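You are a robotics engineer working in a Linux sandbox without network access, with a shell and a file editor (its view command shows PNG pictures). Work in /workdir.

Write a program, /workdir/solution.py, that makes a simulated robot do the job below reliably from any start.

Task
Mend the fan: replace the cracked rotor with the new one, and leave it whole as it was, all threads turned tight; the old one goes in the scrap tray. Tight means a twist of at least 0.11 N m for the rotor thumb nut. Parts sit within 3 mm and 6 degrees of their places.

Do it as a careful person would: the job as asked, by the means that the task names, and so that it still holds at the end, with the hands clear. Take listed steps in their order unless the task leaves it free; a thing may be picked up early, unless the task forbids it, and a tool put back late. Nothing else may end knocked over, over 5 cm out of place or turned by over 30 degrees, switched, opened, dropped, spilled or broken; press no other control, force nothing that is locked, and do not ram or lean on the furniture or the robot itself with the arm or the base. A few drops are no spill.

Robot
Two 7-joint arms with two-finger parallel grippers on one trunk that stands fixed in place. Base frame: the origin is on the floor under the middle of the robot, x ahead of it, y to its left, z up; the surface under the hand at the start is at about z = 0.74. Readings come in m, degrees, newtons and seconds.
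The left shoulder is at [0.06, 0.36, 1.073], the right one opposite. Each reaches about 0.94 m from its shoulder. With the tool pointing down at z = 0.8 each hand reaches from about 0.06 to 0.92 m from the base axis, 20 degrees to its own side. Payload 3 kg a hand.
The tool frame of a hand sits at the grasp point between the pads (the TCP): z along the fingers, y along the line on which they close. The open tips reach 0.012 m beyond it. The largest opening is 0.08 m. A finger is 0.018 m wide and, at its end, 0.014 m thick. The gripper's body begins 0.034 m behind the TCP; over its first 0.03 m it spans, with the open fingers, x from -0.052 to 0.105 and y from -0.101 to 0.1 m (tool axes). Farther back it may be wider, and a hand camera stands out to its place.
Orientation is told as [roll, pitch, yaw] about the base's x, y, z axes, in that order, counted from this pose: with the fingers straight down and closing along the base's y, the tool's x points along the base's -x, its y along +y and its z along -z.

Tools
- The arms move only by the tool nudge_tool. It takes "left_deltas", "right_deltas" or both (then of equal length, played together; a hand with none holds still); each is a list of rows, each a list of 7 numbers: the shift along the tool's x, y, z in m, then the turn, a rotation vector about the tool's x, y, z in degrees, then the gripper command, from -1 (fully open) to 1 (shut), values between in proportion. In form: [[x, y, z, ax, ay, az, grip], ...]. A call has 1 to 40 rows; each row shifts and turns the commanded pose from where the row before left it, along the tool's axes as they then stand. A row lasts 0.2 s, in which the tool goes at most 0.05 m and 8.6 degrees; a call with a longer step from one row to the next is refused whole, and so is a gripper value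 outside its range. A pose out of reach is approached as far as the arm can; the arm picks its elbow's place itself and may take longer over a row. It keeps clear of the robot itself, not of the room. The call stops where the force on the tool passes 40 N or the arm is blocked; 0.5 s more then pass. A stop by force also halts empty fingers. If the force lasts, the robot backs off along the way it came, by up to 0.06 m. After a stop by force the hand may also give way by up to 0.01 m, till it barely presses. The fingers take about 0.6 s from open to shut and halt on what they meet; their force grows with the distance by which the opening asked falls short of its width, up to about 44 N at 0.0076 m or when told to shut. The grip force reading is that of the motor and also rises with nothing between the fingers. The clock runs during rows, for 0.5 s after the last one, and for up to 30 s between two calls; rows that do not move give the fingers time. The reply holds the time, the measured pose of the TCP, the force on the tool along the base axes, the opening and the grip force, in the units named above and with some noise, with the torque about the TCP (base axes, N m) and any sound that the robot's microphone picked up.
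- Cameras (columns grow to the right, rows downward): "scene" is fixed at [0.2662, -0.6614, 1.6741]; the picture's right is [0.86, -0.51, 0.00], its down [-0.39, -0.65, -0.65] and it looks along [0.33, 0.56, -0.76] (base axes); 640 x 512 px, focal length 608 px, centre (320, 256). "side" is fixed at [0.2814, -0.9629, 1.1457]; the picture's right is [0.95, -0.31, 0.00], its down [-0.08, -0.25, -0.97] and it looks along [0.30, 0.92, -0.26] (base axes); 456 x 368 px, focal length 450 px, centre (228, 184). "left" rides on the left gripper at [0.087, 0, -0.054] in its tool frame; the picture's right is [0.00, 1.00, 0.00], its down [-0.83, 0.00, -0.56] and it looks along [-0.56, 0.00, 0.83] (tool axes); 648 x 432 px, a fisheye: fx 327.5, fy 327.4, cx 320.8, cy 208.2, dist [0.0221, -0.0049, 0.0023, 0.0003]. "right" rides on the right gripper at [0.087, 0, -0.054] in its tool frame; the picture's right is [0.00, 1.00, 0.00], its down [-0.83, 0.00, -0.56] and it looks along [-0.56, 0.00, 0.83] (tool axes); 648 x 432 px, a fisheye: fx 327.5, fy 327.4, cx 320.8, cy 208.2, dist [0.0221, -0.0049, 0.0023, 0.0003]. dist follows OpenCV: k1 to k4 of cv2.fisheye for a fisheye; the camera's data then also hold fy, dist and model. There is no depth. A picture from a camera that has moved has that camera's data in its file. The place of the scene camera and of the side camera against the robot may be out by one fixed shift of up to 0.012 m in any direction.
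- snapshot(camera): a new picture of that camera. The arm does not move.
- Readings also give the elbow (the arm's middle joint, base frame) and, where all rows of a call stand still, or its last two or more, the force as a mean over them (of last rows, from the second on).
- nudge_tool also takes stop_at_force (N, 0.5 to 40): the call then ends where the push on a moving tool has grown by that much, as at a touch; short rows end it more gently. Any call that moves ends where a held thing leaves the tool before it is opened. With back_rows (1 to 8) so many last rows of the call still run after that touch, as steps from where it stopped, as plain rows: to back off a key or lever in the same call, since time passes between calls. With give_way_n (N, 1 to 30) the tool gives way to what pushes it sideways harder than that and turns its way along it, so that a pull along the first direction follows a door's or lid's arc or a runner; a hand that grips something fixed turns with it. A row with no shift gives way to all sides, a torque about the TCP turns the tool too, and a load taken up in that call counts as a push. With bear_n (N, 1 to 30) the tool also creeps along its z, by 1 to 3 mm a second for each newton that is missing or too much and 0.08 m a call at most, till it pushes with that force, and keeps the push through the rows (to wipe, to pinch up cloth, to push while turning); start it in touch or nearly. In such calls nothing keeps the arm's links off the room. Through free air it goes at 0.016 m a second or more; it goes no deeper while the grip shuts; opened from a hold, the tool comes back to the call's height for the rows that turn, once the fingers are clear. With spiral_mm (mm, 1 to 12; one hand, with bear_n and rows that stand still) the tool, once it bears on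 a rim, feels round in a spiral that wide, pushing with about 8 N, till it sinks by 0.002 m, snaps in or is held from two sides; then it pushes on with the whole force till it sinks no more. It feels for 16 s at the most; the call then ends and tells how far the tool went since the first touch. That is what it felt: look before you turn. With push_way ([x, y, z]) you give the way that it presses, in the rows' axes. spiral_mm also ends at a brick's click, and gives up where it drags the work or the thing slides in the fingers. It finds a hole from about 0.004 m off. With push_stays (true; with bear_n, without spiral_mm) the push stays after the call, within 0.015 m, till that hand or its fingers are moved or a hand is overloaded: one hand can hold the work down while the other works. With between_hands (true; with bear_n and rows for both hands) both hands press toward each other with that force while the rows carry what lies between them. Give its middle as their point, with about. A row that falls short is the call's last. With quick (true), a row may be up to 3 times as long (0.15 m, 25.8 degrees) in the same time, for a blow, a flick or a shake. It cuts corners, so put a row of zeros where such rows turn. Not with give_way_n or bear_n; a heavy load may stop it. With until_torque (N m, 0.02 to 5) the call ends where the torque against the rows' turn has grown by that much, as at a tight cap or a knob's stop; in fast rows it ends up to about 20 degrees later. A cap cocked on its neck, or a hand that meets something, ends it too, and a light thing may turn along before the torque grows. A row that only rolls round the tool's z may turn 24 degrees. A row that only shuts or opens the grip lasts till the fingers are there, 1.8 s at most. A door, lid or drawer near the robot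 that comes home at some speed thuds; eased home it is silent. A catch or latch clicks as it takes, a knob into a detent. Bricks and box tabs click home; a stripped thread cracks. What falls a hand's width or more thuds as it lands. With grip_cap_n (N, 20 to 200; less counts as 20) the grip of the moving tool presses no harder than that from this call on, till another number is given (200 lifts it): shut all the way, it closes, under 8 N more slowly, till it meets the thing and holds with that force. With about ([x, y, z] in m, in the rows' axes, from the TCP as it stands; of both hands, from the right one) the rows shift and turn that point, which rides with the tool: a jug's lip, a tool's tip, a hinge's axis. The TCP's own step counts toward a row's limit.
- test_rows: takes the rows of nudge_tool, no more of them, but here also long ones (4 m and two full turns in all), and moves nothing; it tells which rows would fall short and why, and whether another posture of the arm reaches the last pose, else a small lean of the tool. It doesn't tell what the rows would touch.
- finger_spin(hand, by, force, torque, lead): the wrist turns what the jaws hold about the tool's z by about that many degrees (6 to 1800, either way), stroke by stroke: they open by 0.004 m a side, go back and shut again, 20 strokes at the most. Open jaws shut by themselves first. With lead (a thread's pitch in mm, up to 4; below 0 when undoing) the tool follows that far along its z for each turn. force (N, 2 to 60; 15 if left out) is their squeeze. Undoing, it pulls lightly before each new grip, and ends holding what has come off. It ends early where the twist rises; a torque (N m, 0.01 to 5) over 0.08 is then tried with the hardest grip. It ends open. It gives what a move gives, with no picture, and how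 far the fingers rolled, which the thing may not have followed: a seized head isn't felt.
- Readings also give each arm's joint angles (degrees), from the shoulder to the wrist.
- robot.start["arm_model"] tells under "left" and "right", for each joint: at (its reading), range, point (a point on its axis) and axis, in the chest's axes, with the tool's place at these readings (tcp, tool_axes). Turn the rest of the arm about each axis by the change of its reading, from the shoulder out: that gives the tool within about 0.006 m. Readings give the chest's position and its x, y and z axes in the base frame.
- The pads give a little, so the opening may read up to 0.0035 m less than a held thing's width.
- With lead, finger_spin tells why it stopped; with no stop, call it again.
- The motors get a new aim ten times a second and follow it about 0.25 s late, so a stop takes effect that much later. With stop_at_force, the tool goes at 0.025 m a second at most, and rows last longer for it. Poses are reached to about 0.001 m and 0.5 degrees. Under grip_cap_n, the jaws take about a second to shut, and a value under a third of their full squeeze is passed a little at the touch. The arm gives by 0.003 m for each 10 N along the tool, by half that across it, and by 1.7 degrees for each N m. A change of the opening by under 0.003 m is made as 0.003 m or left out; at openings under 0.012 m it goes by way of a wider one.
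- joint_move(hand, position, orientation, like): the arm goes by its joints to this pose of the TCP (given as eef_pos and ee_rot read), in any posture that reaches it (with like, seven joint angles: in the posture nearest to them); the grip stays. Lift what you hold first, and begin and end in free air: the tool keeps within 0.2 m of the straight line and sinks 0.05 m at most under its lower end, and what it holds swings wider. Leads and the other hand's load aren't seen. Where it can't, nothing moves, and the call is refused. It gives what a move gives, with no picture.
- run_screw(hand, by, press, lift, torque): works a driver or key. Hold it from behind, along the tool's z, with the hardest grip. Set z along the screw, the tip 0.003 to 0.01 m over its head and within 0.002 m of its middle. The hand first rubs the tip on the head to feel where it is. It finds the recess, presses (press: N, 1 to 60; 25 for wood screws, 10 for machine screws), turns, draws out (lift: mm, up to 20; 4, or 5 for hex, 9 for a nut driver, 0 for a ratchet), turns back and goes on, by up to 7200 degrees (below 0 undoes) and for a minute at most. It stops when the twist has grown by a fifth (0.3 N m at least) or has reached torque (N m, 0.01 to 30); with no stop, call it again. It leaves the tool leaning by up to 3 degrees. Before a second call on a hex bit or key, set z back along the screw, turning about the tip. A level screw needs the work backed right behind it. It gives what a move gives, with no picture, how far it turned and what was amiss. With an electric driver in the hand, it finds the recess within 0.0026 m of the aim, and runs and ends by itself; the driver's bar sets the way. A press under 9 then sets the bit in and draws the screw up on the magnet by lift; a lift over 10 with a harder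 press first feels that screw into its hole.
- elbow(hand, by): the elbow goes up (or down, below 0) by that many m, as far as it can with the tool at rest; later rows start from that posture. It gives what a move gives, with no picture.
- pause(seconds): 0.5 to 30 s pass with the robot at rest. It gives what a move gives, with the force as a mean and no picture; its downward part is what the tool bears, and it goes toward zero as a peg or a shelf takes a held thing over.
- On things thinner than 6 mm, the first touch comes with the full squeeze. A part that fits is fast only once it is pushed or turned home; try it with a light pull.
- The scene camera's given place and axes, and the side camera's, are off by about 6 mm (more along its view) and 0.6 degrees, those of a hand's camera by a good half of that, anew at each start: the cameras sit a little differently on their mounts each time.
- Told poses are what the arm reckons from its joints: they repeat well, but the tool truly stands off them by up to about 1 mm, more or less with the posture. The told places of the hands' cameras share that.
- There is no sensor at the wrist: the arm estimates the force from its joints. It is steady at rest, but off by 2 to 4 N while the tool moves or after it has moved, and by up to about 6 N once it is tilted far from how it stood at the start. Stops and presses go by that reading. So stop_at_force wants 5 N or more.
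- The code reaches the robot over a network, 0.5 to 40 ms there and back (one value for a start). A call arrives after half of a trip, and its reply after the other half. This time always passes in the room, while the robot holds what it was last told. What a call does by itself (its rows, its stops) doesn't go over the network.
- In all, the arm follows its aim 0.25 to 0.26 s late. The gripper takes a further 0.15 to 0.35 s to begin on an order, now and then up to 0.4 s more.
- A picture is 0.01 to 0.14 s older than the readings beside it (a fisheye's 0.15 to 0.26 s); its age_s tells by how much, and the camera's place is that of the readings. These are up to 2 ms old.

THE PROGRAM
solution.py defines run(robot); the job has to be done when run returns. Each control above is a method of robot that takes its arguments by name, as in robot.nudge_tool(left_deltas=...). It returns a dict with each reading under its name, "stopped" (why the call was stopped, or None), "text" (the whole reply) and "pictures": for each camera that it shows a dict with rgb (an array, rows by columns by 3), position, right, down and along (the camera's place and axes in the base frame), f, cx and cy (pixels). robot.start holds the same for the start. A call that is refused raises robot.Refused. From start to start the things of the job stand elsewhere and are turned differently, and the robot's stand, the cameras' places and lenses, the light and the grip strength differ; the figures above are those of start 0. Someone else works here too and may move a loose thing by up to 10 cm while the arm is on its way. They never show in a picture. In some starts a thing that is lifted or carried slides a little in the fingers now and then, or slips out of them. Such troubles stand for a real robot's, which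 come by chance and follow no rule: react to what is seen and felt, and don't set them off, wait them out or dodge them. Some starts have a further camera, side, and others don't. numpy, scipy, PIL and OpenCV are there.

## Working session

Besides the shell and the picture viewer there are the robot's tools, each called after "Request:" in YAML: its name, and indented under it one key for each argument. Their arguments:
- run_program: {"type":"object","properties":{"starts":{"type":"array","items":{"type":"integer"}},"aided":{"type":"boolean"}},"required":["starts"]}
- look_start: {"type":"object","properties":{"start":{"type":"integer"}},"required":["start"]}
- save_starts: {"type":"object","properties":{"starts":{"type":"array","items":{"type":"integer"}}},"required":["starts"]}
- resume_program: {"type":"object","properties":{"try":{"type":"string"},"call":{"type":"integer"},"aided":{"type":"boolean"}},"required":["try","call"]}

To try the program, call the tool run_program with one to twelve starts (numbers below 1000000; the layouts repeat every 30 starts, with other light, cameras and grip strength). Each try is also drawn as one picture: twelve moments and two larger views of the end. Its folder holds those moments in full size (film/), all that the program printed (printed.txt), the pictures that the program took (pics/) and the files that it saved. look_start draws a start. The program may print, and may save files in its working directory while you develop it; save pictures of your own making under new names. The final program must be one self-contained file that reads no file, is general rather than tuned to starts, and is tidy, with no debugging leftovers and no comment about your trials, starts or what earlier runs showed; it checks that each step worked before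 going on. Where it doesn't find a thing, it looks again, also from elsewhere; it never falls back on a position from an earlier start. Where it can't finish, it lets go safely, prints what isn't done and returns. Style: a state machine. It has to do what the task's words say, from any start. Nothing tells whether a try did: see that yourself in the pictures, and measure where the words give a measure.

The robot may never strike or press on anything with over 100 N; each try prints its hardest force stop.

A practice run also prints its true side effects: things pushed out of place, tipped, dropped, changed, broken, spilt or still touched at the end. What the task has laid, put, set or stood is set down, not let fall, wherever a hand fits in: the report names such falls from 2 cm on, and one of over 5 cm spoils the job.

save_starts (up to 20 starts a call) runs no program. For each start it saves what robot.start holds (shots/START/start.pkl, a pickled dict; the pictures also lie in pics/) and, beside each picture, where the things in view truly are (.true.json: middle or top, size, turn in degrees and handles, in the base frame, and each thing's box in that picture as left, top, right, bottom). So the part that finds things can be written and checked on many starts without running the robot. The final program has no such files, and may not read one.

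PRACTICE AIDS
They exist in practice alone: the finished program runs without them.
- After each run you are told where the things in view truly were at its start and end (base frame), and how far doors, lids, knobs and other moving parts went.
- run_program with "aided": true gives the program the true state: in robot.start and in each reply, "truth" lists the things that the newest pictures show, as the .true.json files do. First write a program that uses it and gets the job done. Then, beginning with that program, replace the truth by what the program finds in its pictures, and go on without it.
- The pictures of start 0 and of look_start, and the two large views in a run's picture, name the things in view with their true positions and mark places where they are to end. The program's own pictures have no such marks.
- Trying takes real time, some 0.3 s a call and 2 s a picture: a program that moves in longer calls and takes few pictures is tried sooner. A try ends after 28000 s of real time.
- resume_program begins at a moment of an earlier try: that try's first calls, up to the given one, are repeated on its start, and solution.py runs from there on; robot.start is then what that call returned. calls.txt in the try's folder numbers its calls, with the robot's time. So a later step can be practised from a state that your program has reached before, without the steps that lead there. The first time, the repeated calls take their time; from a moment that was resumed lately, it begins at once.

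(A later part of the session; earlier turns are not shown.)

```bash
cd /workdir; cat src/p5_skills.py
```

```text
# ---------------------------------------------------------------- handling things

LOOKOUT = TALL + 0.05
NOSE_DOWN, NOSE_UP = 45, -25  # how far a hand can lean with its fingertips at the table
PITCH = 1.25  # of the nut's thread, in mm


def best_lean(held):
    """The lean of a hand in which what it holds comes nearest to standing, or else to lying flat."""
    if abs(held.R[1, 2]) > 0.4 or held.tilt < 1:
        return 0
    lean = lean_of(held)
    goal = 0 if NOSE_UP - 28 < -lean < NOSE_DOWN + 28 else math.copysign(90, lean)
    return np.clip(goal - lean, NOSE_UP, NOSE_DOWN)


def tilt_left(held):
    return (leaning([0, 0, 0], 0, best_lean(held)) * held).tilt


def alike(a, b):
    return gap(a.p, b.p) < 0.01 and Rotation.from_matrix(a.R.T @ b.R).magnitude() < math.radians(25)


class Fitter:
    """Both hands, what they know of the things, and the moves that the steps are made of."""

    def __init__(self, robot):
        readings = dict(robot.start)
        self.hands = [Hand(robot, name, readings) for name in ("right", "left")]
        self.fan, self.guard, self.nut, self.tray = make_fan(), make_guard(), make_nut(), make_tray()
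        self.old, self.new = make_rotor("cracked rotor", "tan", True), make_rotor("new rotor", "blue", False)
        self.clips = [make_clip(hand) for hand in self.hands]
        self.parts = [*self.clips, self.guard, self.nut, self.old, self.new]
        self.bench = Bench([self.fan, self.tray, *self.parts])

    # getting about

    def other(self, hand):
        return self.hands[hand is self.hands[0]]

    @property
    def centre(self):
        """The middle of the work: at the fan, or ahead of the robot while the fan isn't found."""
        return upright(self.fan.pose.p if self.fan.pose else (0.52, 0), TABLE)

    def serves(self, hand, pose):
        """Whether a hand reaches a pose without getting in the way of the other, be that parked or at work."""
        least = 0.2 if self.other(hand).holds_fan else -0.22
        return hand.reaches(pose) and hand.side * (pose.p[1] - self.centre.p[1]) > least

    def clearance(self, hand, poses, *without, opening=None):
        """How near an arm and its load come to anything at these poses."""
        hull, without = hand.hull(opening), (hand.load, *without)
        return min(self.bench.clearance(np.vstack([pose.place(hull) for pose in poses]), without),
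                   self.bench.clearance(np.vstack([hand.forearm(pose) for pose in poses]), without, girth=0.055))

    def cross(self, hand, goal):
        """Takes a hand to a pose, over whatever stands between."""
        start = hand.pose
        if not hand.misses(goal, 0.003, 1):
            return
        lowest = max(min(start.p[2], goal.p[2]), SAFE + hand.depth(start))
        for level in np.arange(lowest, max(lowest, LOOKOUT) + 0.02, 0.02):
            ends = [pose.at_height(max(pose.p[2], level)) for pose in (start, goal)]
            if self.clearance(hand, hand.way(*ends)) > 0.02 or not hand.reaches(ends[1].raised(0.02)):
                break
        for pose in ends:
            if hand.misses(pose, 0.003, 1):
                hand.move(pose)
        hand.raise_elbow()
        if hand.misses(goal, 0.003, 1):
            hand.move(goal)

    def park(self, hand):
        """Takes a hand out of the way, unless it holds something."""
        x, y, _ = self.centre.p
        if hand.opening:
            self.cross(hand, upright((min(x, 0.5), y + 0.48 * hand.side), LOOKOUT))

    def travel(self, hand, goal):
        self.park(self.other(hand))
        self.cross(hand, goal)

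    def hover(self, hand, pose):
        return pose.at_height(max(pose.p[2] + 0.045, SAFE + hand.depth(pose)))

    # looking

    def look(self, hand, pose=None):
        if pose:
            self.travel(hand, pose)
        view = hand.look()
        self.bench.learn(view)
        return view

    def tour(self, hands, stops=4):
        """Pictures from high over the table, one place after another."""
        for hand in hands:
            for x, y, yaw in ((-0.1, 0.22, 0), (-0.03, 0.48, -90), (0, 0.18, -160), (0.1, 0.3, -30))[:stops]:
                pose = self.centre * upright((x, y * hand.side), LOOKOUT - TABLE, yaw * hand.side)
                if hand.reaches(pose):
                    yield self.look(hand, pose)

    def anywhere(self, view, part, level=TABLE):
        """Places all over the table at which a picture shows a part, each with its share of the outline."""
        guesses = sightings(view, part, self.centre.at_height(level), 0.75)
        fits = [fit_resting(part.shape, guess, [view]) for guess in guesses if self.may_be(part, guess.p)]
        return [(pose, support) for pose, support in fits if support > (0.3 if part.period else 0.25)]

    def nearby(self, view, part, around):
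        """Where a picture shows a part that stands at a pose or has been moved from there, if it does."""
        stayed, support = fit_resting(part.shape, around, [view])
        moved = [fit_resting(part.shape, guess, [view]) for guess in sightings(view, part, around, 0.12)[:2]]
        pose, support = best([(stayed, support + 0.05)] + moved)
        return pose if support > part.least + 0.05 else None

    def confirm(self, view, part, within):
        """Measures a part anew, if a picture shows it this near to where it is thought to be."""
        shape, least = (KNOB, 0.15) if part is self.guard else (part.shape, part.least)
        pose, support = fit_resting(shape, part.pose, [view])
        if support < least or gap(pose.p, part.pose.p) > within:
            return False
        part.pose = pose
        return True

    def fan_as_it_is(self):
        if not self.guard.seated:
            return self.fan
        clips = [piece for clip in self.clips if clip.seated for piece in placed(clip.shape, clip.seat)]
        return replace(self.fan, shape=self.guard.shape + clips)

    def place_fan(self, pose):
        for part in self.parts:
            if part.seated:
                part.pose = pose * (self.fan.pose.inverse() * part.pose if part.pose else part.seat)
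        self.fan.pose = pose

    def fan_stays(self, view):
        """Measures the fan anew and tells whether it stands where it stood."""
        before = self.fan.pose
        pose = self.nearby(view, self.fan_as_it_is(), before)
        if pose:
            self.place_fan(pose)
        return pose is not None and gap(pose.p, before.p) < 0.01

    def find_fan(self):
        for view in self.tour(self.hands[::-1]):
            for pose, _ in self.anywhere(view, self.fan_as_it_is(), RIM):
                self.place_fan(pose)
                self.bench.account_for(self.fan)
                return
        raise Trouble("the fan is not to be seen")

    def see_fan(self, hand):
        """Goes over the fan with an empty hand and measures it."""
        for attempt in range(4):
            view = self.look(hand, self.fan.pose.raised(0.105 if self.guard.seated else 0.075))
            if self.fan_stays(view):
                return view
            if attempt == 1:
                self.find_fan()
        raise Trouble("the fan can't be measured")

    def calibrate(self, hand):
        """Learns how a camera sits on its mount from the knob and the clips, seen from four sides."""
        self.see_fan(hand)
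        views = [self.look(hand, self.fan.pose * upright((0, 0), 0.105, yaw * hand.side)) for yaw in (45, 0, -50, -120)]
        shape = [piece for piece in self.fan_as_it_is().shape if piece.colour != "pale"]
        pose, support = fit(shape, self.fan.pose, views, (0.01, 0.01, 0), (0, 0, 5), reach=16, learn=True)
        if support < 0.5:
            hand.camera.mount = Pose([0, 0, 0])
            raise Trouble(f"the {hand.name} camera's pictures of the fan disagree")
        hand.camera.doubt *= 0
        self.place_fan(pose)

    def viewpoints(self, hand, part, around):
        """Up to three poses, well apart, from which a hand's camera has a free view of a place."""
        target = around.place(part.middle)
        see_through = [part, self.fan] if in_cage(around) else [part]
        heights = 0.12 + 0.6 * part.radius + np.array([0, 0.06, 0.12, 0.18])
        poses = []
        for height, yaw in itertools.product(heights, sorted(range(-180, 180, 30), key=abs)):
            pose = upright(target, around.p[2] + height, around.yaw + yaw) * Pose([-0.05, 0, 0])
            sight = np.linspace(pose.place([-0.087, 0, 0.054]), target + [0, 0, 0.03], 20)
            if (len(poses) < 3 and all(abs(wrap(pose.yaw - other.yaw)) > 45 for other in poses)
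                    and self.serves(hand, pose) and self.clearance(hand, [pose]) > 0.02
                    and self.bench.clearance(sight, see_through) > -0.003):
                poses.append(pose)
        return poses

    def may_be(self, part, places):
        """Whether places lie over the table and apart from the part's twin."""
        twins = [twin for twin in self.clips if part in self.clips and twin is not part]
        apart = [np.linalg.norm(places - twin.pose.place(twin.middle), axis=-1) > 0.016 for twin in twins]
        return np.all([self.bench.bears(places), *apart], 0)

    def make_out(self, part, views, around):
        """The pose in which pictures show a part, however it lies, if they do."""
        if part is self.tray:
            return self.nearby(views[0], part, around)
        guesses = sightings(views[0], part, around.at_height(TABLE), 0.12)[:2] + [self.fan.pose * part.seat]
        guesses += hunches(part, views, around, partial(self.may_be, part))
        fits = [fit_fallen(part, guess, views) for guess in guesses]
        if part is self.guard:
            fits = [(pose, support) for pose, support in fits if fit_resting(KNOB, pose, views)[1] > 0.4]
        pose, support = best((pose, support) for pose, support in fits if self.may_be(part, pose.place(part.middle)))
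        return part.turned_toward(pose, around.yaw) if support > part.least + 0.12 else None

    def examine(self, part, around):
        """Looks closely at a place from several sides and tells whether the part is about there."""
        around = upright(around.place(part.middle), CAGE if in_cage(around) else TABLE, around.yaw)
        choices = [(hand, self.viewpoints(hand, part, around)) for hand in (part.hand, self.other(part.hand))]
        hand, poses = max(choices, key=lambda choice: min(len(choice[1]), 2))
        views = [self.look(hand, pose) for pose in poses[:1 if part is self.tray else 3]]
        pose = views and self.make_out(part, views, around)
        if pose:
            part.seated = self.on_shaft(part, pose)
            part.pose = (self.fan.pose * part.seat).at_height(pose.p[2]) if part.seated and not part.period else pose
        return bool(pose)

    def on_shaft(self, part, pose):
        """Whether a part at this pose is on its shaft or pin, if not quite home."""
        off = part.seat and (self.fan.pose * part.seat).inverse() * pose
        return bool(off and math.hypot(*off.p[:2]) < 0.008 and abs(off.p[2]) < part.entry + 0.006 and off.tilt < 12)

    def likely_places(self, part):
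        """Where to look for a thing: where it was, under that, on the fan, all over the table, and round the fan."""
        if part.pose:
            yield from (part.pose, part.pose.at_height(TABLE))
        yield self.fan.pose
        for view in self.tour((part.hand, self.other(part.hand))):
            yield from (guess for guess, _ in self.anywhere(view, part))
        yield from (self.centre * Pose(place) for place in circle(0.17, count=4))

    def locate(self, part):
        for around in self.likely_places(part):
            if self.examine(part, around) and (gap(around.p, part.pose.p) < 0.04 or self.examine(part, part.pose)):
                return
        raise Trouble(f"the {part.name} is not to be seen")

    def regard(self, hand):
        """Looks how the load sits between the fingers."""
        view = self.look(hand)
        hand.held = hand.pose.inverse() * fit_held(hand.load, hand.pose, hand.held, view)[0]
        return view

    # taking

    def straddle(self, hand, part, pose):
        """Brings the open jaws round a part; backs off and tells so if the part isn't there."""
        offset = part.pose.inverse() * pose
        hand.opening = part.opening
        hover = self.hover(hand, pose)
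        if not self.confirm(self.look(hand, hover), part, 0.012):
            return False
        for _ in range(2):
            if hand.pose.p[2] > pose.p[2] + 0.003:
                hand.feel(part.pose * offset)
        if hand.pose.p[2] < pose.p[2] + 0.003 and self.confirm(self.look(hand), part, 0.004):
            hand.settle((part.pose * offset).at_height(hand.pose.p[2]))
            return True
        hand.move(hover, 0.015)
        return False

    def grasp(self, hand, part, pose):
        """Shuts a hand on a part and tells whether it has it."""
        if not self.straddle(hand, part, pose):
            return False
        hand.jaws(0)
        askew = abs(pose.R[:, 1] @ part.pose.R[:, 2]) > 0.4
        if abs(hand.width - part.width) < 0.004 or askew and hand.width > 0.015:
            self.confirm(self.look(hand), part, 0.008)
            return True
        hand.jaws(part.opening)
        hand.move(self.hover(hand, pose), 0.015)
        return False

    def square_grasp(self, part, pose, margin):
        """How a part's own hand takes it squarely, if it stands free on the bare table at this pose."""
        if pose.tilt > 1 or pose.p[2] > TABLE + 0.001 or gap(pose.p, self.tray.pose.p) < TRAY_HALF:
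            return None
        yaws = sorted((wrap(yaw) for yaw in range(0, 360, part.period or 15)), key=abs)
        grasps = (pose * upright((0, 0), part.grasp, yaw) for yaw in yaws)
        return next((grasp for grasp in grasps if self.gets_at(part.hand, part, grasp, margin)), None)

    def side_grasps(self, part, pose):
        """Ways to take a part by its sides however it lies, first those from which the hand turns it best upright."""
        lies = 10 < pose.tilt < 170
        yaws = pose.heading + np.arange(0, 360, 180 if lies else 30)
        if part.period:
            place = pose.place([0, 0, part.grasp])
            return [leaning(place, yaw, lean_of(upright((0, 0), 0, -yaw) * pose)) for yaw in yaws]
        place = pose.place(part.middle) + [*0.003 * pose.R[:2, 2], 0.003]
        place[2] = max(place[2], pose.place(part.shape[0].points)[:, 2].min() + 0.0157)
        grasps = [leaning(place, yaw, lean).raised(higher)
                  for higher in (0, 0.006 * in_cage(pose)) for lean in (0, 20, NOSE_UP, NOSE_DOWN) for yaw in yaws]
        return sorted(grasps, key=lambda grasp: round(tilt_left(grasp.inverse() * pose) / 15))

    def gets_at(self, hand, part, pose, margin):
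        """Whether an open hand can come down on a part, or go up from it, in this pose."""
        way, opening = [pose.raised(height) for height in np.arange(0, 0.1, 0.02)], part.opening
        return (self.serves(hand, pose) and pose.p[2] - hand.depth(pose, opening) > TABLE - 0.001
                and self.clearance(hand, way, part, opening=opening) > margin
                and (pose.tilt < 10 or hand.can_go(pose)))

    def choose_grasp(self, part, failed):
        """A hand and a pose, unlike those that have failed, in which to get hold of a part; in a tight spot askew."""
        sides = self.side_grasps(part, part.pose)
        askew = [leaning(sides[0].p, sides[0].yaw + yaw, lean).raised(0.004) * Pose([aside, 0, 0])
                 for aside in (0, 0.005, -0.005) for yaw in (0, 180, 90, 270, 45, 135, 225, 315)
                 for lean in (0, NOSE_UP, NOSE_DOWN) if not part.period]
        for margin, grasps in ((0.015, sides), (0.005, sides), (-0.001, sides), (-0.001, askew), (-0.005, sides + askew)):
            for hand, grasp in itertools.product((part.hand, self.other(part.hand)), grasps):
                if not any(alike(grasp, other) for other in failed) and self.gets_at(hand, part, grasp, margin):
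                    return hand, grasp
        return None, None

    def make_ready(self, part):
        """Sees to it that a loose part stands upright where its own hand gets at it; gives the pose to take it in."""
        failed = []
        for _ in range(8):
            self.locate(part)
            square = self.square_grasp(part, part.pose, 0.015) or self.square_grasp(part, part.pose, 0.006)
            if square or part.seated:
                return square
            hand, grasp = self.choose_grasp(part, failed)
            if not hand:
                self.make_room(part)
            elif self.grasp(hand, part, grasp):
                hand.take(part)
                self.put_aside(hand)
            else:
                failed.append(grasp)
        raise Trouble(f"the {part.name} can't be stood up")

    def make_room(self, part):
        """Takes a rotor or the loose guard out of the way of a small part that has fallen beside it."""
        for other in (self.old, self.new, self.guard):
            near = gap(other.pose.p, part.pose.p) < other.radius + 0.04 and in_cage(other.pose) == in_cage(part.pose)
            free = not other.seated or part is self.nut
            if near and free and not part.period:
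                self.locate(other)
                self.take(other)
                self.put_aside(other.hand)
                return
        raise Trouble(f"there is no way to get at the {part.name}")

    def fetch(self, part):
        for _ in range(4):
            grasp = self.make_ready(part)
            if grasp and self.grasp(part.hand, part, grasp):
                part.hand.take(part)
                return
        raise Trouble(f"the {part.name} can't be picked up")

    def steady(self, hand):
        """Holds the fan down by the knob of its guard, leaning away to leave room for the other arm."""
        self.see_fan(hand)
        pose = self.guard.pose * leaning([0, 0, self.guard.grasp + 0.0015], -90 * hand.side, -14)
        if not self.grasp(hand, self.guard, pose):
            raise Trouble("the knob can't be gripped")
        hand.play(hand.rest(8), bear_n=24, push_way=(-hand.TOOL @ hand.pose.R[2]).tolist(), push_stays=True)

    def beside_pin(self, clip):
        """Where a hand waits, turned as it works on its clip, while the other is at the knob."""
        return self.fan.pose * clip.seat * Pose([-0.11, 0, 0.06])

    def centre_on_nut(self, hand):
        """Sets the open jaws straight round the nut and gives the nut's height over its seat."""
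        hand.opening = self.nut.opening
        view = self.look(hand)
        self.fan_stays(view)
        seat = self.fan.pose * self.nut.seat
        guess = seat.at_height(hand.pose.p[2] - self.nut.grasp)
        pose, support = best(fit(self.nut.shape, guess.raised(up), [view], (0.0003, 0.0003, 0.004)) for up in (-0.004, 0, 0.004))
        if support < 0.25:
            raise Trouble("the thumb nut is not on the shaft")
        self.nut.pose = seat.at_height(pose.p[2])
        hand.settle(self.nut.pose.raised(self.nut.grasp))
        return pose.p[2] - seat.p[2]

    def spin_nut(self, hand, by, **options):
        """Turns the nut stroke by stroke and gives what the robot says of it."""
        hand.load, self.nut.seated = None, True
        return hand.call("finger_spin", hand=hand.name, by=by, lead=math.copysign(PITCH, by), **options)["text"]

    def unscrew(self, hand):
        """A nut that rests at the thread's start drags the fan if it is undone there, so no call begins there."""
        for _ in range(7):
            height = self.centre_on_nut(hand)
            if height > 0.0055:
                self.spin_nut(hand, 360, torque=0.16)
            if "come off" in self.spin_nut(hand, -1440 if height > 0.0035 else -720):
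                hand.jaws(0)
                self.nut.pose = hand.pose * Pose([0, 0, -self.nut.grasp])
                return
        raise Trouble("the thumb nut won't come off")

    def take_off(self, part):
        """Takes a part off the fan. For a clip, the other hand stays on the knob."""
        hand = part.hand
        if part in self.clips:
            self.steady(self.other(hand))
            self.travel(hand, self.beside_pin(part))
        elif self.sits(part, part.pose):
            self.see_fan(hand)
        reach = self.straddle if part is self.nut else self.grasp
        if not reach(hand, part, part.pose * Pose([0, 0, part.grasp])):
            raise Trouble(f"the {part.name} can't be gripped on the fan")
        if part is self.nut:
            self.unscrew(hand)
        hand.take(part)
        self.lift_clear(hand)
        if part in self.clips:
            hand.move(self.beside_pin(part))

    def take(self, part):
        if part.seated:
            self.take_off(part)
        else:
            self.fetch(part)

    # putting

    def lower(self, hand, level):
        """Lowers a load till it meets something, and gives the height over a level at which it does."""
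        for _ in range(2):
            hand.feel(hand.pose.at_height(level + hand.depth(hand.pose) - 0.005))
            if hand.pose.p[2] - hand.depth(hand.pose) < level + 0.003:
                break
            self.regard(hand)
        return hand.pose.p[2] - hand.depth(hand.pose) - level

    def withdraw(self, hand):
        hand.let_go()
        hand.rise(0.05)

    def set_down(self, hand, level):
        """Stands the load on what lies under it, if that is at the level expected."""
        start = hand.pose
        if self.lower(hand, level) > 0.005:
            hand.move(start, 0.015)
            return False
        self.withdraw(hand)
        return True

    def free_places(self, hand, part):
        """Places to set a part down, the best first: bare, away from the fan and the edges, and in easy reach."""
        x, y = X - self.centre.p[0], Y - self.centre.p[1]
        inland = np.min([self.bench.inland, x + 0.23, 0.68 - np.abs(y)], 0)
        room = np.minimum(self.bench.room([part]), inland)
        for item, user in [(self.guard, self.guard.hand)] * self.guard.seated + [(part, hand)]:
            spare = room - item.radius
            merit = np.minimum(spare, 0.1) + 0.4 * np.minimum(inland - item.radius, 0.2)
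            merit += np.minimum(0.7 * np.hypot(x, y), 0.19 + 0.2 * item.radius) - 0.1 * np.hypot(x, y)
            for arm in {user, item.hand}:
                strain = np.abs(np.hypot(X - arm.shoulder[0], Y - arm.shoulder[1]) - 0.5) - 0.13
                merit -= np.maximum(strain, 0) + 0.5 * np.maximum(0.2 - arm.side * y, 0)
            cells = np.argsort(np.where(spare > 0.005, -merit, np.inf), axis=None)[:np.sum(spare > 0.005)]
            if len(cells):
                room = np.minimum(room, np.hypot(X - X.flat[cells[0]], Y - Y.flat[cells[0]]) - item.radius)
        return np.column_stack([X.flat[cells], Y.flat[cells]])[:2000:7]

    def choose_place(self, hand, spurned):
        """A pose in which to set the load down: where its own hand gets at it, or where it can be stood up next."""
        part, lean = hand.load, best_lean(hand.held)
        yaws = sorted(range(-180, 180, 15), key=abs)
        for margin, place, yaw in itertools.product((0.02, 0.008), self.free_places(hand, part), yaws):
            pose = leaning([*place, TABLE], hand.pose.yaw + yaw, lean)
            pose = pose.raised(hand.depth(pose))
            if any(gap(place, other) < 0.08 for other in spurned) or not self.gets_at(hand, part, pose, margin):
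                continue
            left = part.on_table(pose * hand.held)
            if left.tilt < 45:
                if self.square_grasp(part, left, margin):
                    return pose
            elif any(self.gets_at(hand, part, grasp, margin + 0.015) for grasp in self.side_grasps(part, left)[:2]):
                return pose
        raise Trouble(f"there is no room for the {part.name}")

    def put_aside(self, hand):
        """Stands the load on a free part of the table."""
        spurned = []
        for _ in range(3):
            pose = self.choose_place(hand, spurned)
            self.travel(hand, self.hover(hand, pose))
            self.regard(hand)
            if self.set_down(hand, TABLE):
                return
            spurned.append(pose.p)
        raise Trouble(f"the {hand.load.name} can't be set down")

    def over_seat(self, hand, height):
        return (self.fan.pose * hand.load.seat).raised(height) * hand.held.inverse()

    def aim(self, hand):
        """Measures the load and its seat in one picture, and tells whether the fan has stayed where it was."""
        view = self.regard(hand)
        if hand.load not in self.clips:
            return self.fan_stays(view)
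        pose, support = fit([tab(hand.side, -0.0045, 0.004)], self.fan.pose, [view], (0.003, 0.003, 0))
        if support > 0.25:
            self.place_fan(pose)
        return support > 0.25

    def sits(self, part, pose, rest=0.0):
        """Whether a part at this pose is on its seat, or at this height straight over it."""
        off = (self.fan.pose * part.seat).raised(rest).inverse() * pose
        twist = wrap(off.yaw, 180) if part is self.guard else 0
        play = 0.003 if part is self.nut else 0.004
        return math.hypot(*off.p[:2]) < 0.003 and abs(off.p[2]) < play and off.tilt < 2.5 and abs(twist) < 2

    def offer(self, hand, rest=0.0):
        """Lowers the load over its shaft or pins till it rests at this height over its seat."""
        part = hand.load
        for attempt in range(7):
            self.travel(hand, self.over_seat(hand, part.entry + 0.025))
            if not self.aim(hand):
                continue
            hand.settle(self.over_seat(hand, part.entry + 0.006))
            level = (self.fan.pose * part.seat).p[2] + rest
            if self.lower(hand, level) > 0.003 and attempt % 2 and part is not self.guard:
                hand.play(hand.rest(8), bear_n=8, spiral_mm=4)
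                self.lower(hand, level)
            if part is self.nut:
                hand.wriggle()
                self.fan_stays(self.look(hand))
            self.regard(hand)
            if self.sits(part, hand.pose * hand.held, rest):
                return
            self.lift_clear(hand)
        raise Trouble(f"the {part.name} won't go on")

    def lift_clear(self, hand):
        """Draws the load straight up off its shaft or pins."""
        height = self.over_seat(hand, hand.load.entry + 0.015).p[2]
        hand.move(hand.pose.at_height(max(height, hand.pose.p[2] + 0.01)), 0.004)

    def leave_on_fan(self, hand):
        part = hand.load
        self.withdraw(hand)
        part.seated = True
```

```bash
cd /workdir; cat src/p6_job.py; cat build.sh; cat dev/drop.py dev/drop_a.py
```

```text
# ---------------------------------------------------------------- the state machine

class State(Enum):
    SURVEY = "look the table over"
    PULL_CLIPS = "pull the clips off"
    LIFT_GUARD = "lift the guard off"
    UNDO_NUT = "undo the thumb nut"
    SCRAP_ROTOR = "lay the cracked rotor in the scrap tray"
    FIT_ROTOR = "put the new rotor on"
    FIT_NUT = "screw the thumb nut on"
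    TIGHTEN_NUT = "tighten the thumb nut"
    FIT_GUARD = "put the guard on"
    FIT_CLIPS = "push the clips on"
    CHECK = "check the work"
    RECOVER = "put things in order"
    FINISH = "take the hands away"


TRIES = 5  # of one step


class Job(Fitter):
    """Has one method for each state. Each checks its work, and raises Trouble if that isn't right."""

    def __init__(self, robot):
        super().__init__(robot)
        self.todo = [state for state in State if state not in (State.RECOVER, State.FINISH)]
        self.snapped = []  # clips that are home again
        self.in_work = []  # the parts whose places are in doubt if there is trouble

    def run(self):
        state, failures = State.SURVEY, Counter()
        while state is not State.FINISH:
            try:
                getattr(self, state.name.lower())()
                if state in self.todo:
                    self.todo.remove(state)
                self.in_work = []
                state = self.todo[0] if self.todo else State.FINISH
            except Trouble as trouble:
                print(f"Trouble trying to {state.value}: {trouble}.")
                failures[self.todo[0]] += 1
                state = State.RECOVER if failures[self.todo[0]] < TRIES else State.FINISH
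        self.finish()

    def survey(self):
        self.find_fan()
        views = list(self.tour(self.hands[::-1], stops=2))
        for hand in self.hands:
            self.calibrate(hand)
        for thing in (self.new, self.tray):
            thing.pose, _ = best(found for view in views for found in self.anywhere(view, thing))
            thing.hand = self.hands[0]
            if not thing.pose:
                self.locate(thing)
            thing.hand = min(self.hands, key=lambda hand: gap(hand.shoulder, thing.pose.p))
            self.bench.account_for(thing)
        self.old.hand = self.tray.hand
        self.guard.hand = self.nut.hand = self.other(self.tray.hand)

    def remove(self, part):
        if part.seated:
            self.in_work = [part]
            self.take_off(part)
            self.put_aside(part.hand)
            self.let_go_of_fan(self.other(part.hand))

    def pull_clips(self):
        for clip in self.clips:
            self.remove(clip)

    def lift_guard(self):
        self.remove(self.guard)

    def undo_nut(self):
        self.remove(self.nut)

    def scrap_rotor(self):
        hand, tray = self.old.hand, self.tray
        self.locate(tray)
        self.in_work = [self.old]
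        self.take(self.old)
        for _ in range(3):
            before = tray.pose
            tray.pose = self.nearby(self.look(hand, upright(before.p, TABLE + 0.22)), tray, before) or before
            if tray.pose is not before and gap(tray.pose.p, before.p) < 0.01:
                break
        else:
            raise Trouble("the scrap tray can't be measured")
        self.travel(hand, self.hover(hand, upright(tray.pose.p, TABLE + self.old.grasp)))
        self.regard(hand)
        if not self.set_down(hand, TABLE + TRAY_FLOOR) or not self.rotor_is_scrapped():
            raise Trouble("the cracked rotor doesn't lie in the tray")

    def rotor_is_scrapped(self):
        self.locate(self.tray)
        floor = upright(self.tray.pose.p, TABLE + TRAY_FLOOR, self.old.pose.yaw)
        pose = self.nearby(self.look(self.tray.hand), self.old, floor)
        self.old.pose = pose or self.old.pose
        return pose is not None and np.abs(self.tray.pose.inverse().place(pose.p)[:2]).max() < 0.03

    def fit_rotor(self):
        hand = self.new.hand
        self.in_work = [self.new]
        self.take(self.new)
        self.offer(hand)
        self.leave_on_fan(hand)
        self.check_seat(self.look(hand), self.new)

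    def fit_nut(self):
        hand = self.nut.hand
        self.in_work = [self.nut]
        self.take(self.nut)
        self.offer(hand, rest=0.0075)
        height = self.nut.entry
        for _ in range(7):
            stopped = "rose to the torque" in self.spin_nut(hand, 720, torque=0.16)
            before, height = height, self.centre_on_nut(hand)
            if stopped and height < 0.002:
                return
            if height > before - 0.0003 and height > 0.002:
                break
        raise Trouble("the thumb nut doesn't run down its thread")

    def tighten_nut(self):
        """Turns the nut on till it drags the whole fan round on the table, which takes more twist than is asked."""
        hand = self.nut.hand
        if gap(hand.pose.p, self.nut.pose.p) > 0.005 or hand.pose.p[2] > self.nut.pose.p[2] + 0.03:
            self.see_fan(hand)
            if not self.straddle(hand, self.nut, self.nut.pose.raised(self.nut.grasp)):
                raise Trouble("the thumb nut can't be gripped")
        for _ in range(4):
            self.centre_on_nut(hand)
            start = self.nut.pose.raised(self.nut.grasp)
            hand.settle(start * upright((0, 0), 0, 16))
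            hand.jaws(0)
            self.fan_stays(self.look(hand))
            yaw = self.fan.pose.yaw
            for _ in range(10):
                hand.move(hand.pose * upright((0, 0), 0, -4))
                if self.fan_stays(self.look(hand)) and wrap(yaw - self.fan.pose.yaw) > 1:
                    self.withdraw(hand)
                    return
            hand.let_go()
        raise Trouble("the thumb nut doesn't get tight")

    def fit_guard(self):
        hand = self.guard.hand
        self.in_work = [self.guard]
        self.take(self.guard)
        self.offer(hand)
        self.leave_on_fan(hand)
        self.check_seat(self.look(hand), self.guard)

    def fit_clips(self):
        for clip in self.clips:
            if clip not in self.snapped:
                self.fit_clip(clip, clip.hand, self.other(clip.hand))
                self.snapped.append(clip)

    def fit_clip(self, clip, hand, holder):
        self.in_work = [clip]
        self.take(clip)
        self.travel(hand, self.beside_pin(clip))
        if holder.opening:
            self.steady(holder)
        hand.sounds.clear()
        self.offer(hand)
        for _ in range(24):
            if "snap" not in hand.sounds and hand.push < 36:
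                hand.rise(-0.0015)
        self.leave_on_fan(hand)
        view = self.look(hand)
        hand.move(self.beside_pin(clip))
        self.withdraw(holder)
        if "snap" not in hand.sounds:
            raise Trouble(f"the {clip.name} hasn't snapped home")
        self.check_seat(view, clip)

    def check_seat(self, view, part):
        seat = self.fan.pose * part.seat
        guess, swing = (part.pose, (1, 1, 5)) if part.period else (seat, (0, 0, 0))
        pose, support = fit(part.shape, guess, [view], (0.001, 0.001, 0.002), swing)
        if support < part.least or not self.sits(part, pose):
            raise Trouble(f"the {part.name} doesn't sit right")
        part.pose = pose if part is self.new else seat

    def check(self):
        view = self.see_fan(self.guard.hand)
        self.check_seat(view, self.guard)
        for clip in self.clips:
            try:
                self.check_seat(view, clip)
            except Trouble:
                self.in_work = [clip]
                self.snapped.remove(clip)
                self.todo.insert(0, State.FIT_CLIPS)
                raise
        if not self.rotor_is_scrapped():
            self.todo.insert(0, State.SCRAP_ROTOR)
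            raise Trouble("the cracked rotor is no longer in the tray")

    def back_off(self, hand):
        """Takes a load straight up off the fan, and a clip out beside it."""
        if hand.lost_load:
            level = RIM if gap(hand.pose.p, self.fan.pose.p) < self.fan.radius + hand.load.radius else TABLE
            hand.load.pose = upright(hand.pose.p, level, (hand.pose * hand.held).yaw)
            if hand.load not in self.in_work:
                self.in_work.insert(0, hand.load)
            hand.load = None
            hand.jaws(0.05)
        elif hand.load and gap(hand.pose.p, self.fan.pose.p) < self.fan.radius:
            self.lift_clear(hand)
            if hand.load in self.clips:
                hand.move(self.beside_pin(hand.load))

    def let_go_of_fan(self, hand):
        if hand.holds_fan:
            self.withdraw(hand)

    def unload(self, hand):
        if hand.lost_load:
            self.back_off(hand)
        elif hand.load:
            self.put_aside(hand)

    def ways_to_free_hands(self):
        return [partial(step, hand) for step in (self.back_off, self.let_go_of_fan, self.unload) for hand in self.hands]

    def recover(self):
        """Empties the hands, finds the parts that were in work, and stands up those that have fallen."""
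        self.hands[0].call("pause", seconds=0.5)
        for step in self.ways_to_free_hands():
            step()
        for hand in self.hands:
            if hand.pose.p[2] < RIM + 0.07:
                hand.rise(0.05)
        for part in self.in_work:
            self.make_ready(part)
        if State.FIT_ROTOR not in self.todo and not self.new.seated:
            self.todo.insert(0, State.FIT_ROTOR)

    def finish(self):
        for step in self.ways_to_free_hands() + [partial(self.park, hand) for hand in self.hands]:
            try:
                step()
            except Trouble as trouble:
                print(f"Trouble trying to {State.FINISH.value}: {trouble}.")
        if self.todo:
            print("Not done: " + "; ".join(state.value for state in self.todo) + ".")
        else:
            print("The fan is mended.")


def run(robot):
    Job(robot).run()
#!/bin/bash
# usage: build.sh [dev [extra.py]]
cd /workdir; python - "$@" <<'PY'
import glob,sys
s='\n\n'.join(open(f).read() for f in sorted(glob.glob('src/p*.py')))
if len(sys.argv)>1: s+=open('dev/log.py').read()
for f in sys.argv[2:]: s+=open(f).read()
open('solution.py','w').write(s); compile(s,'solution.py','exec'); print(len(s.split('\n')),'lines')
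PY

# ---- dev only: forced drops
import random as _random
_DROP=dict(rng=None,n=0)
_play=Hand.play
def _dropping(self,rows,**o):
    D=_DROP; job=D['job']
    if D['rng'] is None: D['rng']=_random.Random(repr(self.robot.start['left_joint angles'])+repr(self.robot.start['right_eef_pos'])+_SALT)
    if self.load and not o and D['n']<_MOST and D.get('calm',0)<=_LOG.t and len(rows)<=40:
        P=self.pose
        for i,r in enumerate(rows):
            step=np.linalg.norm(r[:3]); P=P.stepped(np.r_[Hand.TOOL@r[:3],np.radians(Hand.TOOL@r[3:6])],P.R)
            near=gap(P.p,job.fan.pose.p); kind=self.load.name.split()[-1]
            if step>0.003 and P.p[2]>TABLE+0.04 and D['rng'].random()<_chance(kind,near,P.p[2],self.load.name):
                D['n']+=1; D['calm']=_LOG.t+_CALM
                cutrows=[list(x) for x in rows[:i+3]]
                for x in cutrows[i:]: x[6]=max(1-2*(self.width+0.02)/0.08,-1)
                self.call('nudge_tool',**{f'{self.name}_deltas':cutrows})
                self.call('nudge_tool',**{f'{self.name}_deltas':self.rest(1)})
                rep=_LOG.r.pause(seconds=1.5); _LOG.n+=1; _LOG.dump('pause',{},rep); self.load.pose=self.pose*self.held
                t=_true(self.load)
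                msg=f'DROP {self.load.name} at r {near:.2f} z {P.p[2]:.2f} -> '+(f'{np.round(t[0],3).tolist()} r {gap(t[0],job.fan.pose.p):.2f} tilt {t[3]}' if t else 'unseen')
                _LOG.say('#',msg); _bi.print(msg)
                if self.lost_load: raise Trouble(f"the {self.name} hand has lost its hold")
                return False
    return _play(self,rows,**o)
Hand.play=_dropping
_init=Job.__init__
def _init2(self,robot): _init(self,robot); _DROP['job']=self
Job.__init__=_init2
TRIES=9
_SALT='a'; _MOST=5; _CALM=0
def _chance(kind,near,z,name):
    return {'clip':0.012,'nut':0.09 if near<0.12 else 0.012,'guard':0.04 if 0.01<near<0.22 else 0.004,'rotor':0.04 if 0.01<near<0.2 else 0.004}[kind]
```

```bash
cd /workdir; cat dev/ed.py; cat /tmp/t.py; cat dev/log.py; cat dev/sum.py; grep -n "DROP\|Trouble" runs/030_start20/log.txt | head -20
```

```text
import glob
def rep(a,b,n=1):
    hits=[f for f in glob.glob('/workdir/src/p*.py')+['/workdir/dev/log.py'] if a in open(f).read()]
    assert len(hits)==1,(hits,a); s=open(hits[0]).read(); assert s.count(a)==n,(s.count(a),a); open(hits[0],'w').write(s.replace(a,b))
def cut(first,until,b):
    """replaces from `first` up to (not including) `until`; until=None: to the end of the file"""
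    hits=[f for f in glob.glob('/workdir/src/p*.py') if first in open(f).read()]
    assert len(hits)==1,(hits,first); s=open(hits[0]).read(); assert s.count(first)==1,first; i=s.index(first); j=len(s) if until is None else s.index(until,i+1)
    open(hits[0],'w').write(s[:i]+b+s[j:])
import sys; sys.path.insert(0,'/workdir/dev')
from replay import *; import time,pickle
from tfall import truth
ns=source(); globals().update({k:v for k,v in ns.items() if not k.startswith('__')})
np.set_printoptions(precision=1,suppress=True)
C=pickle.load(open('/tmp/c27.pkl','rb'))
old={}
for i in (0,116,196,296,301,302,329,614,727,754,768,115):
    c=C[i]; job=Job(Fake(c['run'],0)); fan=upright(c['fan'],RIM); job.place_fan(fan)
    job.tray.pose=upright((fan.p[0],fan.p[1]-0.33),TABLE); job.new.pose=upright((fan.p[0],fan.p[1]+0.33),TABLE)
    job.bench.note(((X>fan.p[0]-0.25)&(X<fan.p[0]+0.48)&(abs(Y-fan.p[1])<0.7)).astype(np.uint8))
    job.old.hand=job.tray.hand=job.hands[0]; job.new.hand=job.guard.hand=job.nut.hand=job.hands[1]
    part=next(p for p in job.parts if p.name==c['part'])
    for p in job.parts[:job.parts.index(part)]:
        if p not in job.clips or part not in job.clips: p.seated=False; p.pose=upright((0.9,0.6),TABLE)
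    part.seated=False
    cam=Camera(); p,R,cam.wood=c['cams'][c['cam']]; cam.mount=Pose(p,R); cam.doubt*=0; V=[View(pic(f),cam) for f in c['files']]
    t=truth(c); t0=time.time(); pose=job.make_out(part,V,upright(c['around'],TABLE))
    if not pose: print(i,c['part'],'not found'); continue
    part.pose=pose; Hand.can_go=lambda s,p:True; t1=time.time()
    s=f"{i} {c['part']} err {(pose.place(part.middle)-t['centre'])*1e3} tilt {pose.tilt:.0f}/{t['tilt']} seated {job.on_shaft(part,pose)} {t1-t0:.1f}s"
    for step in range(2):
        h,g=job.choose_grasp(part,[])
        s+=' | '+(f"{h.name} yaw {g.yaw:.0f} lean {lean_of(upright((0,0),0,-g.yaw)*g):.0f} askew {abs(g.R[:,1]@pose.R[:,2]):.1f} left {tilt_left(g.inverse()*pose):.0f} clear {job.clearance(h,[g],part,opening=part.opening)*1e3:.0f}" if h else 'no way')
        if h or part is not job.nut: break
        job.old.pose=upright((0.9,-0.6),TABLE)
    print(s,f'{time.time()-t1:.1f}s')
    if i in(296,):
        for g in job.side_grasps(part,pose)[:6]: print('   ',g.p.round(3).tolist(),round(g.yaw),round(g.tilt),[bool(job.serves(h,g)) for h in job.hands],round(job.clearance(job.hands[0],[g],part,opening=0.04),3),round(g.p[2]-job.hands[0].depth(g,0.04),4))

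import json as _json, time as _time, traceback as _tb, builtins as _bi
class _Log:
    def __init__(s,r):
        s.r=r; s.start={k:v for k,v in r.start.items() if k!='truth'}; s.Refused=r.Refused; s.n=0; s.f=open('log.txt','w'); s.j=open('log.jsonl','w'); s.stack=[]; s.T={}; s.clips=[]; s.t=0; s.pics=0; s.dump('start',{},r.start)
    def dump(s,name,a,rep):
        d={k:v for k,v in rep.items() if k not in('pictures','text','arm_model')}; d.update(n=s.n,call=name,args=a,tag='snap '+'/'.join(s.stack))
        s.j.write(_json.dumps(d,default=lambda o:np.asarray(o).tolist())+'\n'); s.j.flush(); s.t=rep.get('time_s',s.t)
        for t in rep.get('truth') or []: s.T[t['name']]=t
        s.clips=[t for t in rep.get('truth') or [] if t['name']=='guard clip'] or s.clips
    def say(s,*a): _bi.print(*a,file=s.f); s.f.flush()
    def __getattr__(s,name):
        def call(**k):
            s.n+=1
            hs=[h for h in('left','right') if h+'_deltas' in k or k.get('hand')==h]
            a={x:(v if not x.endswith('deltas') else (len(v),np.round(np.sum(v,0)[:6],4).tolist(),round(v[-1][6],2))) for x,v in k.items()}
            s.pics+=name=='snapshot'
            s.say('>',s.n,name[:5],*[f'{x[:5]}={v}' for x,v in a.items()],f'pic{s.pics}' if name=='snapshot' else '')
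            rep=getattr(s.r,name)(**k)
            s.dump(name,a,rep)
            if name!='snapshot':
                for h in hs:
                    if h+'_eef_pos' in rep: s.say('>   t',rep['time_s'],h[0],rep[h+'_eef_pos'],rep[h+'_ee_rot'],'F',rep[h+'_wrist_force'],'Mz',rep[h+'_moment'][2],'w',rep[h+'_gripper_width'],'j7',rep[h+'_joint angles'][6])
                for l in rep['text'].split('\n'):
                    if not l.startswith(('left_','right_','chest','time_s','left joints','right joints','stops so','truth')): s.say('!',s.n,l[:230])
            return {k:v for k,v in rep.items() if k!='truth'}
        return call
def _true(part):
    name={'fan':'table fan','guard':'fan guard','thumb nut':'rotor thumb nut','scrap tray':'tfan scrap'}.get(part.name,part.name)
    t=min(_LOG.clips,key=lambda t:gap(t['centre'],part.pose.p),default=None) if 'clip' in name else _LOG.T.get(name)
    if t is None: return None
    c=np.array(t.get('centre',t.get('top')),float)
    if name.endswith(' rotor'): a=math.radians(t['yaw']); c[:2]-=0.0065*np.array([math.cos(a),math.sin(a)])
    return c,(RIM if name=='table fan' else t.get('foot_top_z',[TABLE])[0]),t.get('yaw',0)+90,t.get('tilt',0)
def _s(o):
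    if isinstance(o,Pose): return f'({o.p[0]:.4f} {o.p[1]:.4f} {o.p[2]:.4f} y{o.yaw:.1f} t{o.tilt:.1f})'
    if isinstance(o,(Part,Hand)): return o.name
    if isinstance(o,View): return 'view'
    if isinstance(o,(tuple,list)): return '['+' '.join(map(_s,o))+']'
    if isinstance(o,(float,np.floating)): return f'{o:.4f}'
    return str(o)[-60:].replace('\n','|')
def _err(part,pose=None):
    pose=pose or part.pose
    if pose is None: return ''
    t=_true(part) if part.pose else None
    if t is None: return _s(pose)
    c,z,yaw,tilt=t; m=pose.place(part.middle)
    return f'{_s(pose)} err {(m[0]-c[0])*1e3:.1f} {(m[1]-c[1])*1e3:.1f} {(pose.p[2]-z)*1e3:.1f}'+(f' y{wrap(pose.yaw-yaw,part.period):.1f}' if part.period else '')+(f' truetilt {tilt}' if tilt else '')
_SUP=[]
def _wrapf(name):
    f=globals()[name]
    def g(*a,**k):
        r=f(*a,**k); _SUP.append(r[1]); return r
    globals()[name]=g
_wrapf('fit')
def _wrap(cls,name):
    f=getattr(cls,name)
    def g(self,*a,**k):
        leaf=name in _LEAF; ind=' '*len(_LOG.stack); n0=len(_SUP)
        if not leaf: _LOG.say(f'#{ind}{name}',*map(_s,a),f'[call {_LOG.n} t {_LOG.t}]')
        _LOG.stack.append(name)
        try: r=f(self,*a,**k)
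        except Trouble as e: _LOG.say(f'#{ind}{name} TROUBLE {e}',f'sup {max(_SUP[n0:]):.2f}' if leaf and _SUP[n0:] else ''); raise
        finally: _LOG.stack.pop()
        x=''; parts=[p for p in a if isinstance(p,Part)]
        if name in('confirm','examine','find_on_fan','check_seat'): x=_err(parts[0])
        if name=='sits': x=_s((self.fan.pose*a[0].seat).inverse()*a[1])
        if name=='nearby' and r: x=_err(parts[0],r)
        if name in('calibrate','aim'): x=_err(self.fan)
        if name=='calibrate': x+=f' mount {np.round(a[0].camera.mount.p*1e3,1)}'
        if name=='centre_on_nut': x=_err(self.nut)
        if name=='regard': h=a[0]; h.load.pose=h.load.pose; P=h.pose*h.held; keep=h.load.pose; h.load.pose=P; x=f'held {np.round(h.held.p*1e3,1)} y{h.held.yaw:.1f} t{h.held.tilt:.1f} '+_err(h.load); h.load.pose=keep
        if leaf or x or r is not None: (name!='square_grasp' or 'choose_place' not in _LOG.stack) and _LOG.say(f'#{ind}{name}',*([p.name for p in parts] if leaf else []),'->','' if name in('nearby','regard') and r else _s(r),x,f'sup {max(_SUP[n0:]):.2f}' if _SUP[n0:] else '',f'pic{_LOG.pics}')
        return r
    setattr(cls,name,g)
_LEAF={'square_grasp','confirm','nearby','regard','check_seat','anywhere','choose_grasp','choose_place','lower','centre_on_nut','spin_nut','aim','sits'}
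for _c in(Fitter,Job):
    for _n,_f in list(vars(_c).items()):
        if callable(_f) and not _n.startswith('_') and _n not in('run','other','serves','clearance','cross','park','travel','hover','look','tour','fan_as_it_is','place_fan','fan_stays','viewpoints','may_be','grasps','free_places','over_seat','beside_pin','take','ways_to_free_hands','side_grasps','on_shaft','likely_places','make_out','gets_at','lift_clear','let_go_of_fan','unload','back_off'): _wrap(_c,_n)
_run=run
def run(robot):
    global _LOG
    _LOG=_Log(robot); t=_time.process_time()
    try: _run(_LOG)
    except Exception: _LOG.say(_tb.format_exc()); _bi.print('EXC',_tb.format_exc()[-600:])
    _bi.print(f'calls {_LOG.n} pics {_LOG.pics} t {_LOG.t} cpu {_time.process_time()-t:.0f}')
"""usage: sum.py runs...  -> short summary of dev logs"""
import sys,re
for run in sys.argv[1:]:
    L=open(run+'/log.txt').read().split('\n'); out=[]; last=''
    for l in L:
        if 'TROUBLE' in l:
            m=l.split('TROUBLE')[1].split(' sup')[0].strip()
            if m!=last: out.append(l.lstrip('# ')[:130])
            last=m
        elif l.startswith('>'): last=''
        elif l.startswith('!') and re.search(r'leant|thud|crack|left the tool|blocked|its limit|passed',l): out.append(l[:130])
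        elif re.search(r'(confirm|examine|grasp|aim|set_down|straddle).*-> False|nearby.*-> None',l): out.append(l.lstrip('# ')[:110])
        elif l.startswith(('Traceback','  File','Key','Type','Value','Attr','Index')): out.append(l[:150])
    print('==',run,open(run+'/printed.txt').read().strip().split('\n')[-2:]); print('\n'.join('   '+o for o in out[:25]))
321:# DROP left clip at r 0.24 z 0.91 -> [0.503, 0.237, 0.75] r 0.24 tilt 0
513:# DROP thumb nut at r 0.00 z 0.93 -> [0.561, 0.0, 0.912] r 0.00 tilt 0
601:# DROP thumb nut at r 0.03 z 0.95 -> [0.559, 0.071, 0.862] r 0.07 tilt 36
1246:# DROP thumb nut at r 0.08 z 0.95 -> [0.532, 0.061, 0.864] r 0.07 tilt 2
1310:# DROP thumb nut at r 0.07 z 0.92 -> [0.538, 0.052, 0.864] r 0.06 tilt 2
```

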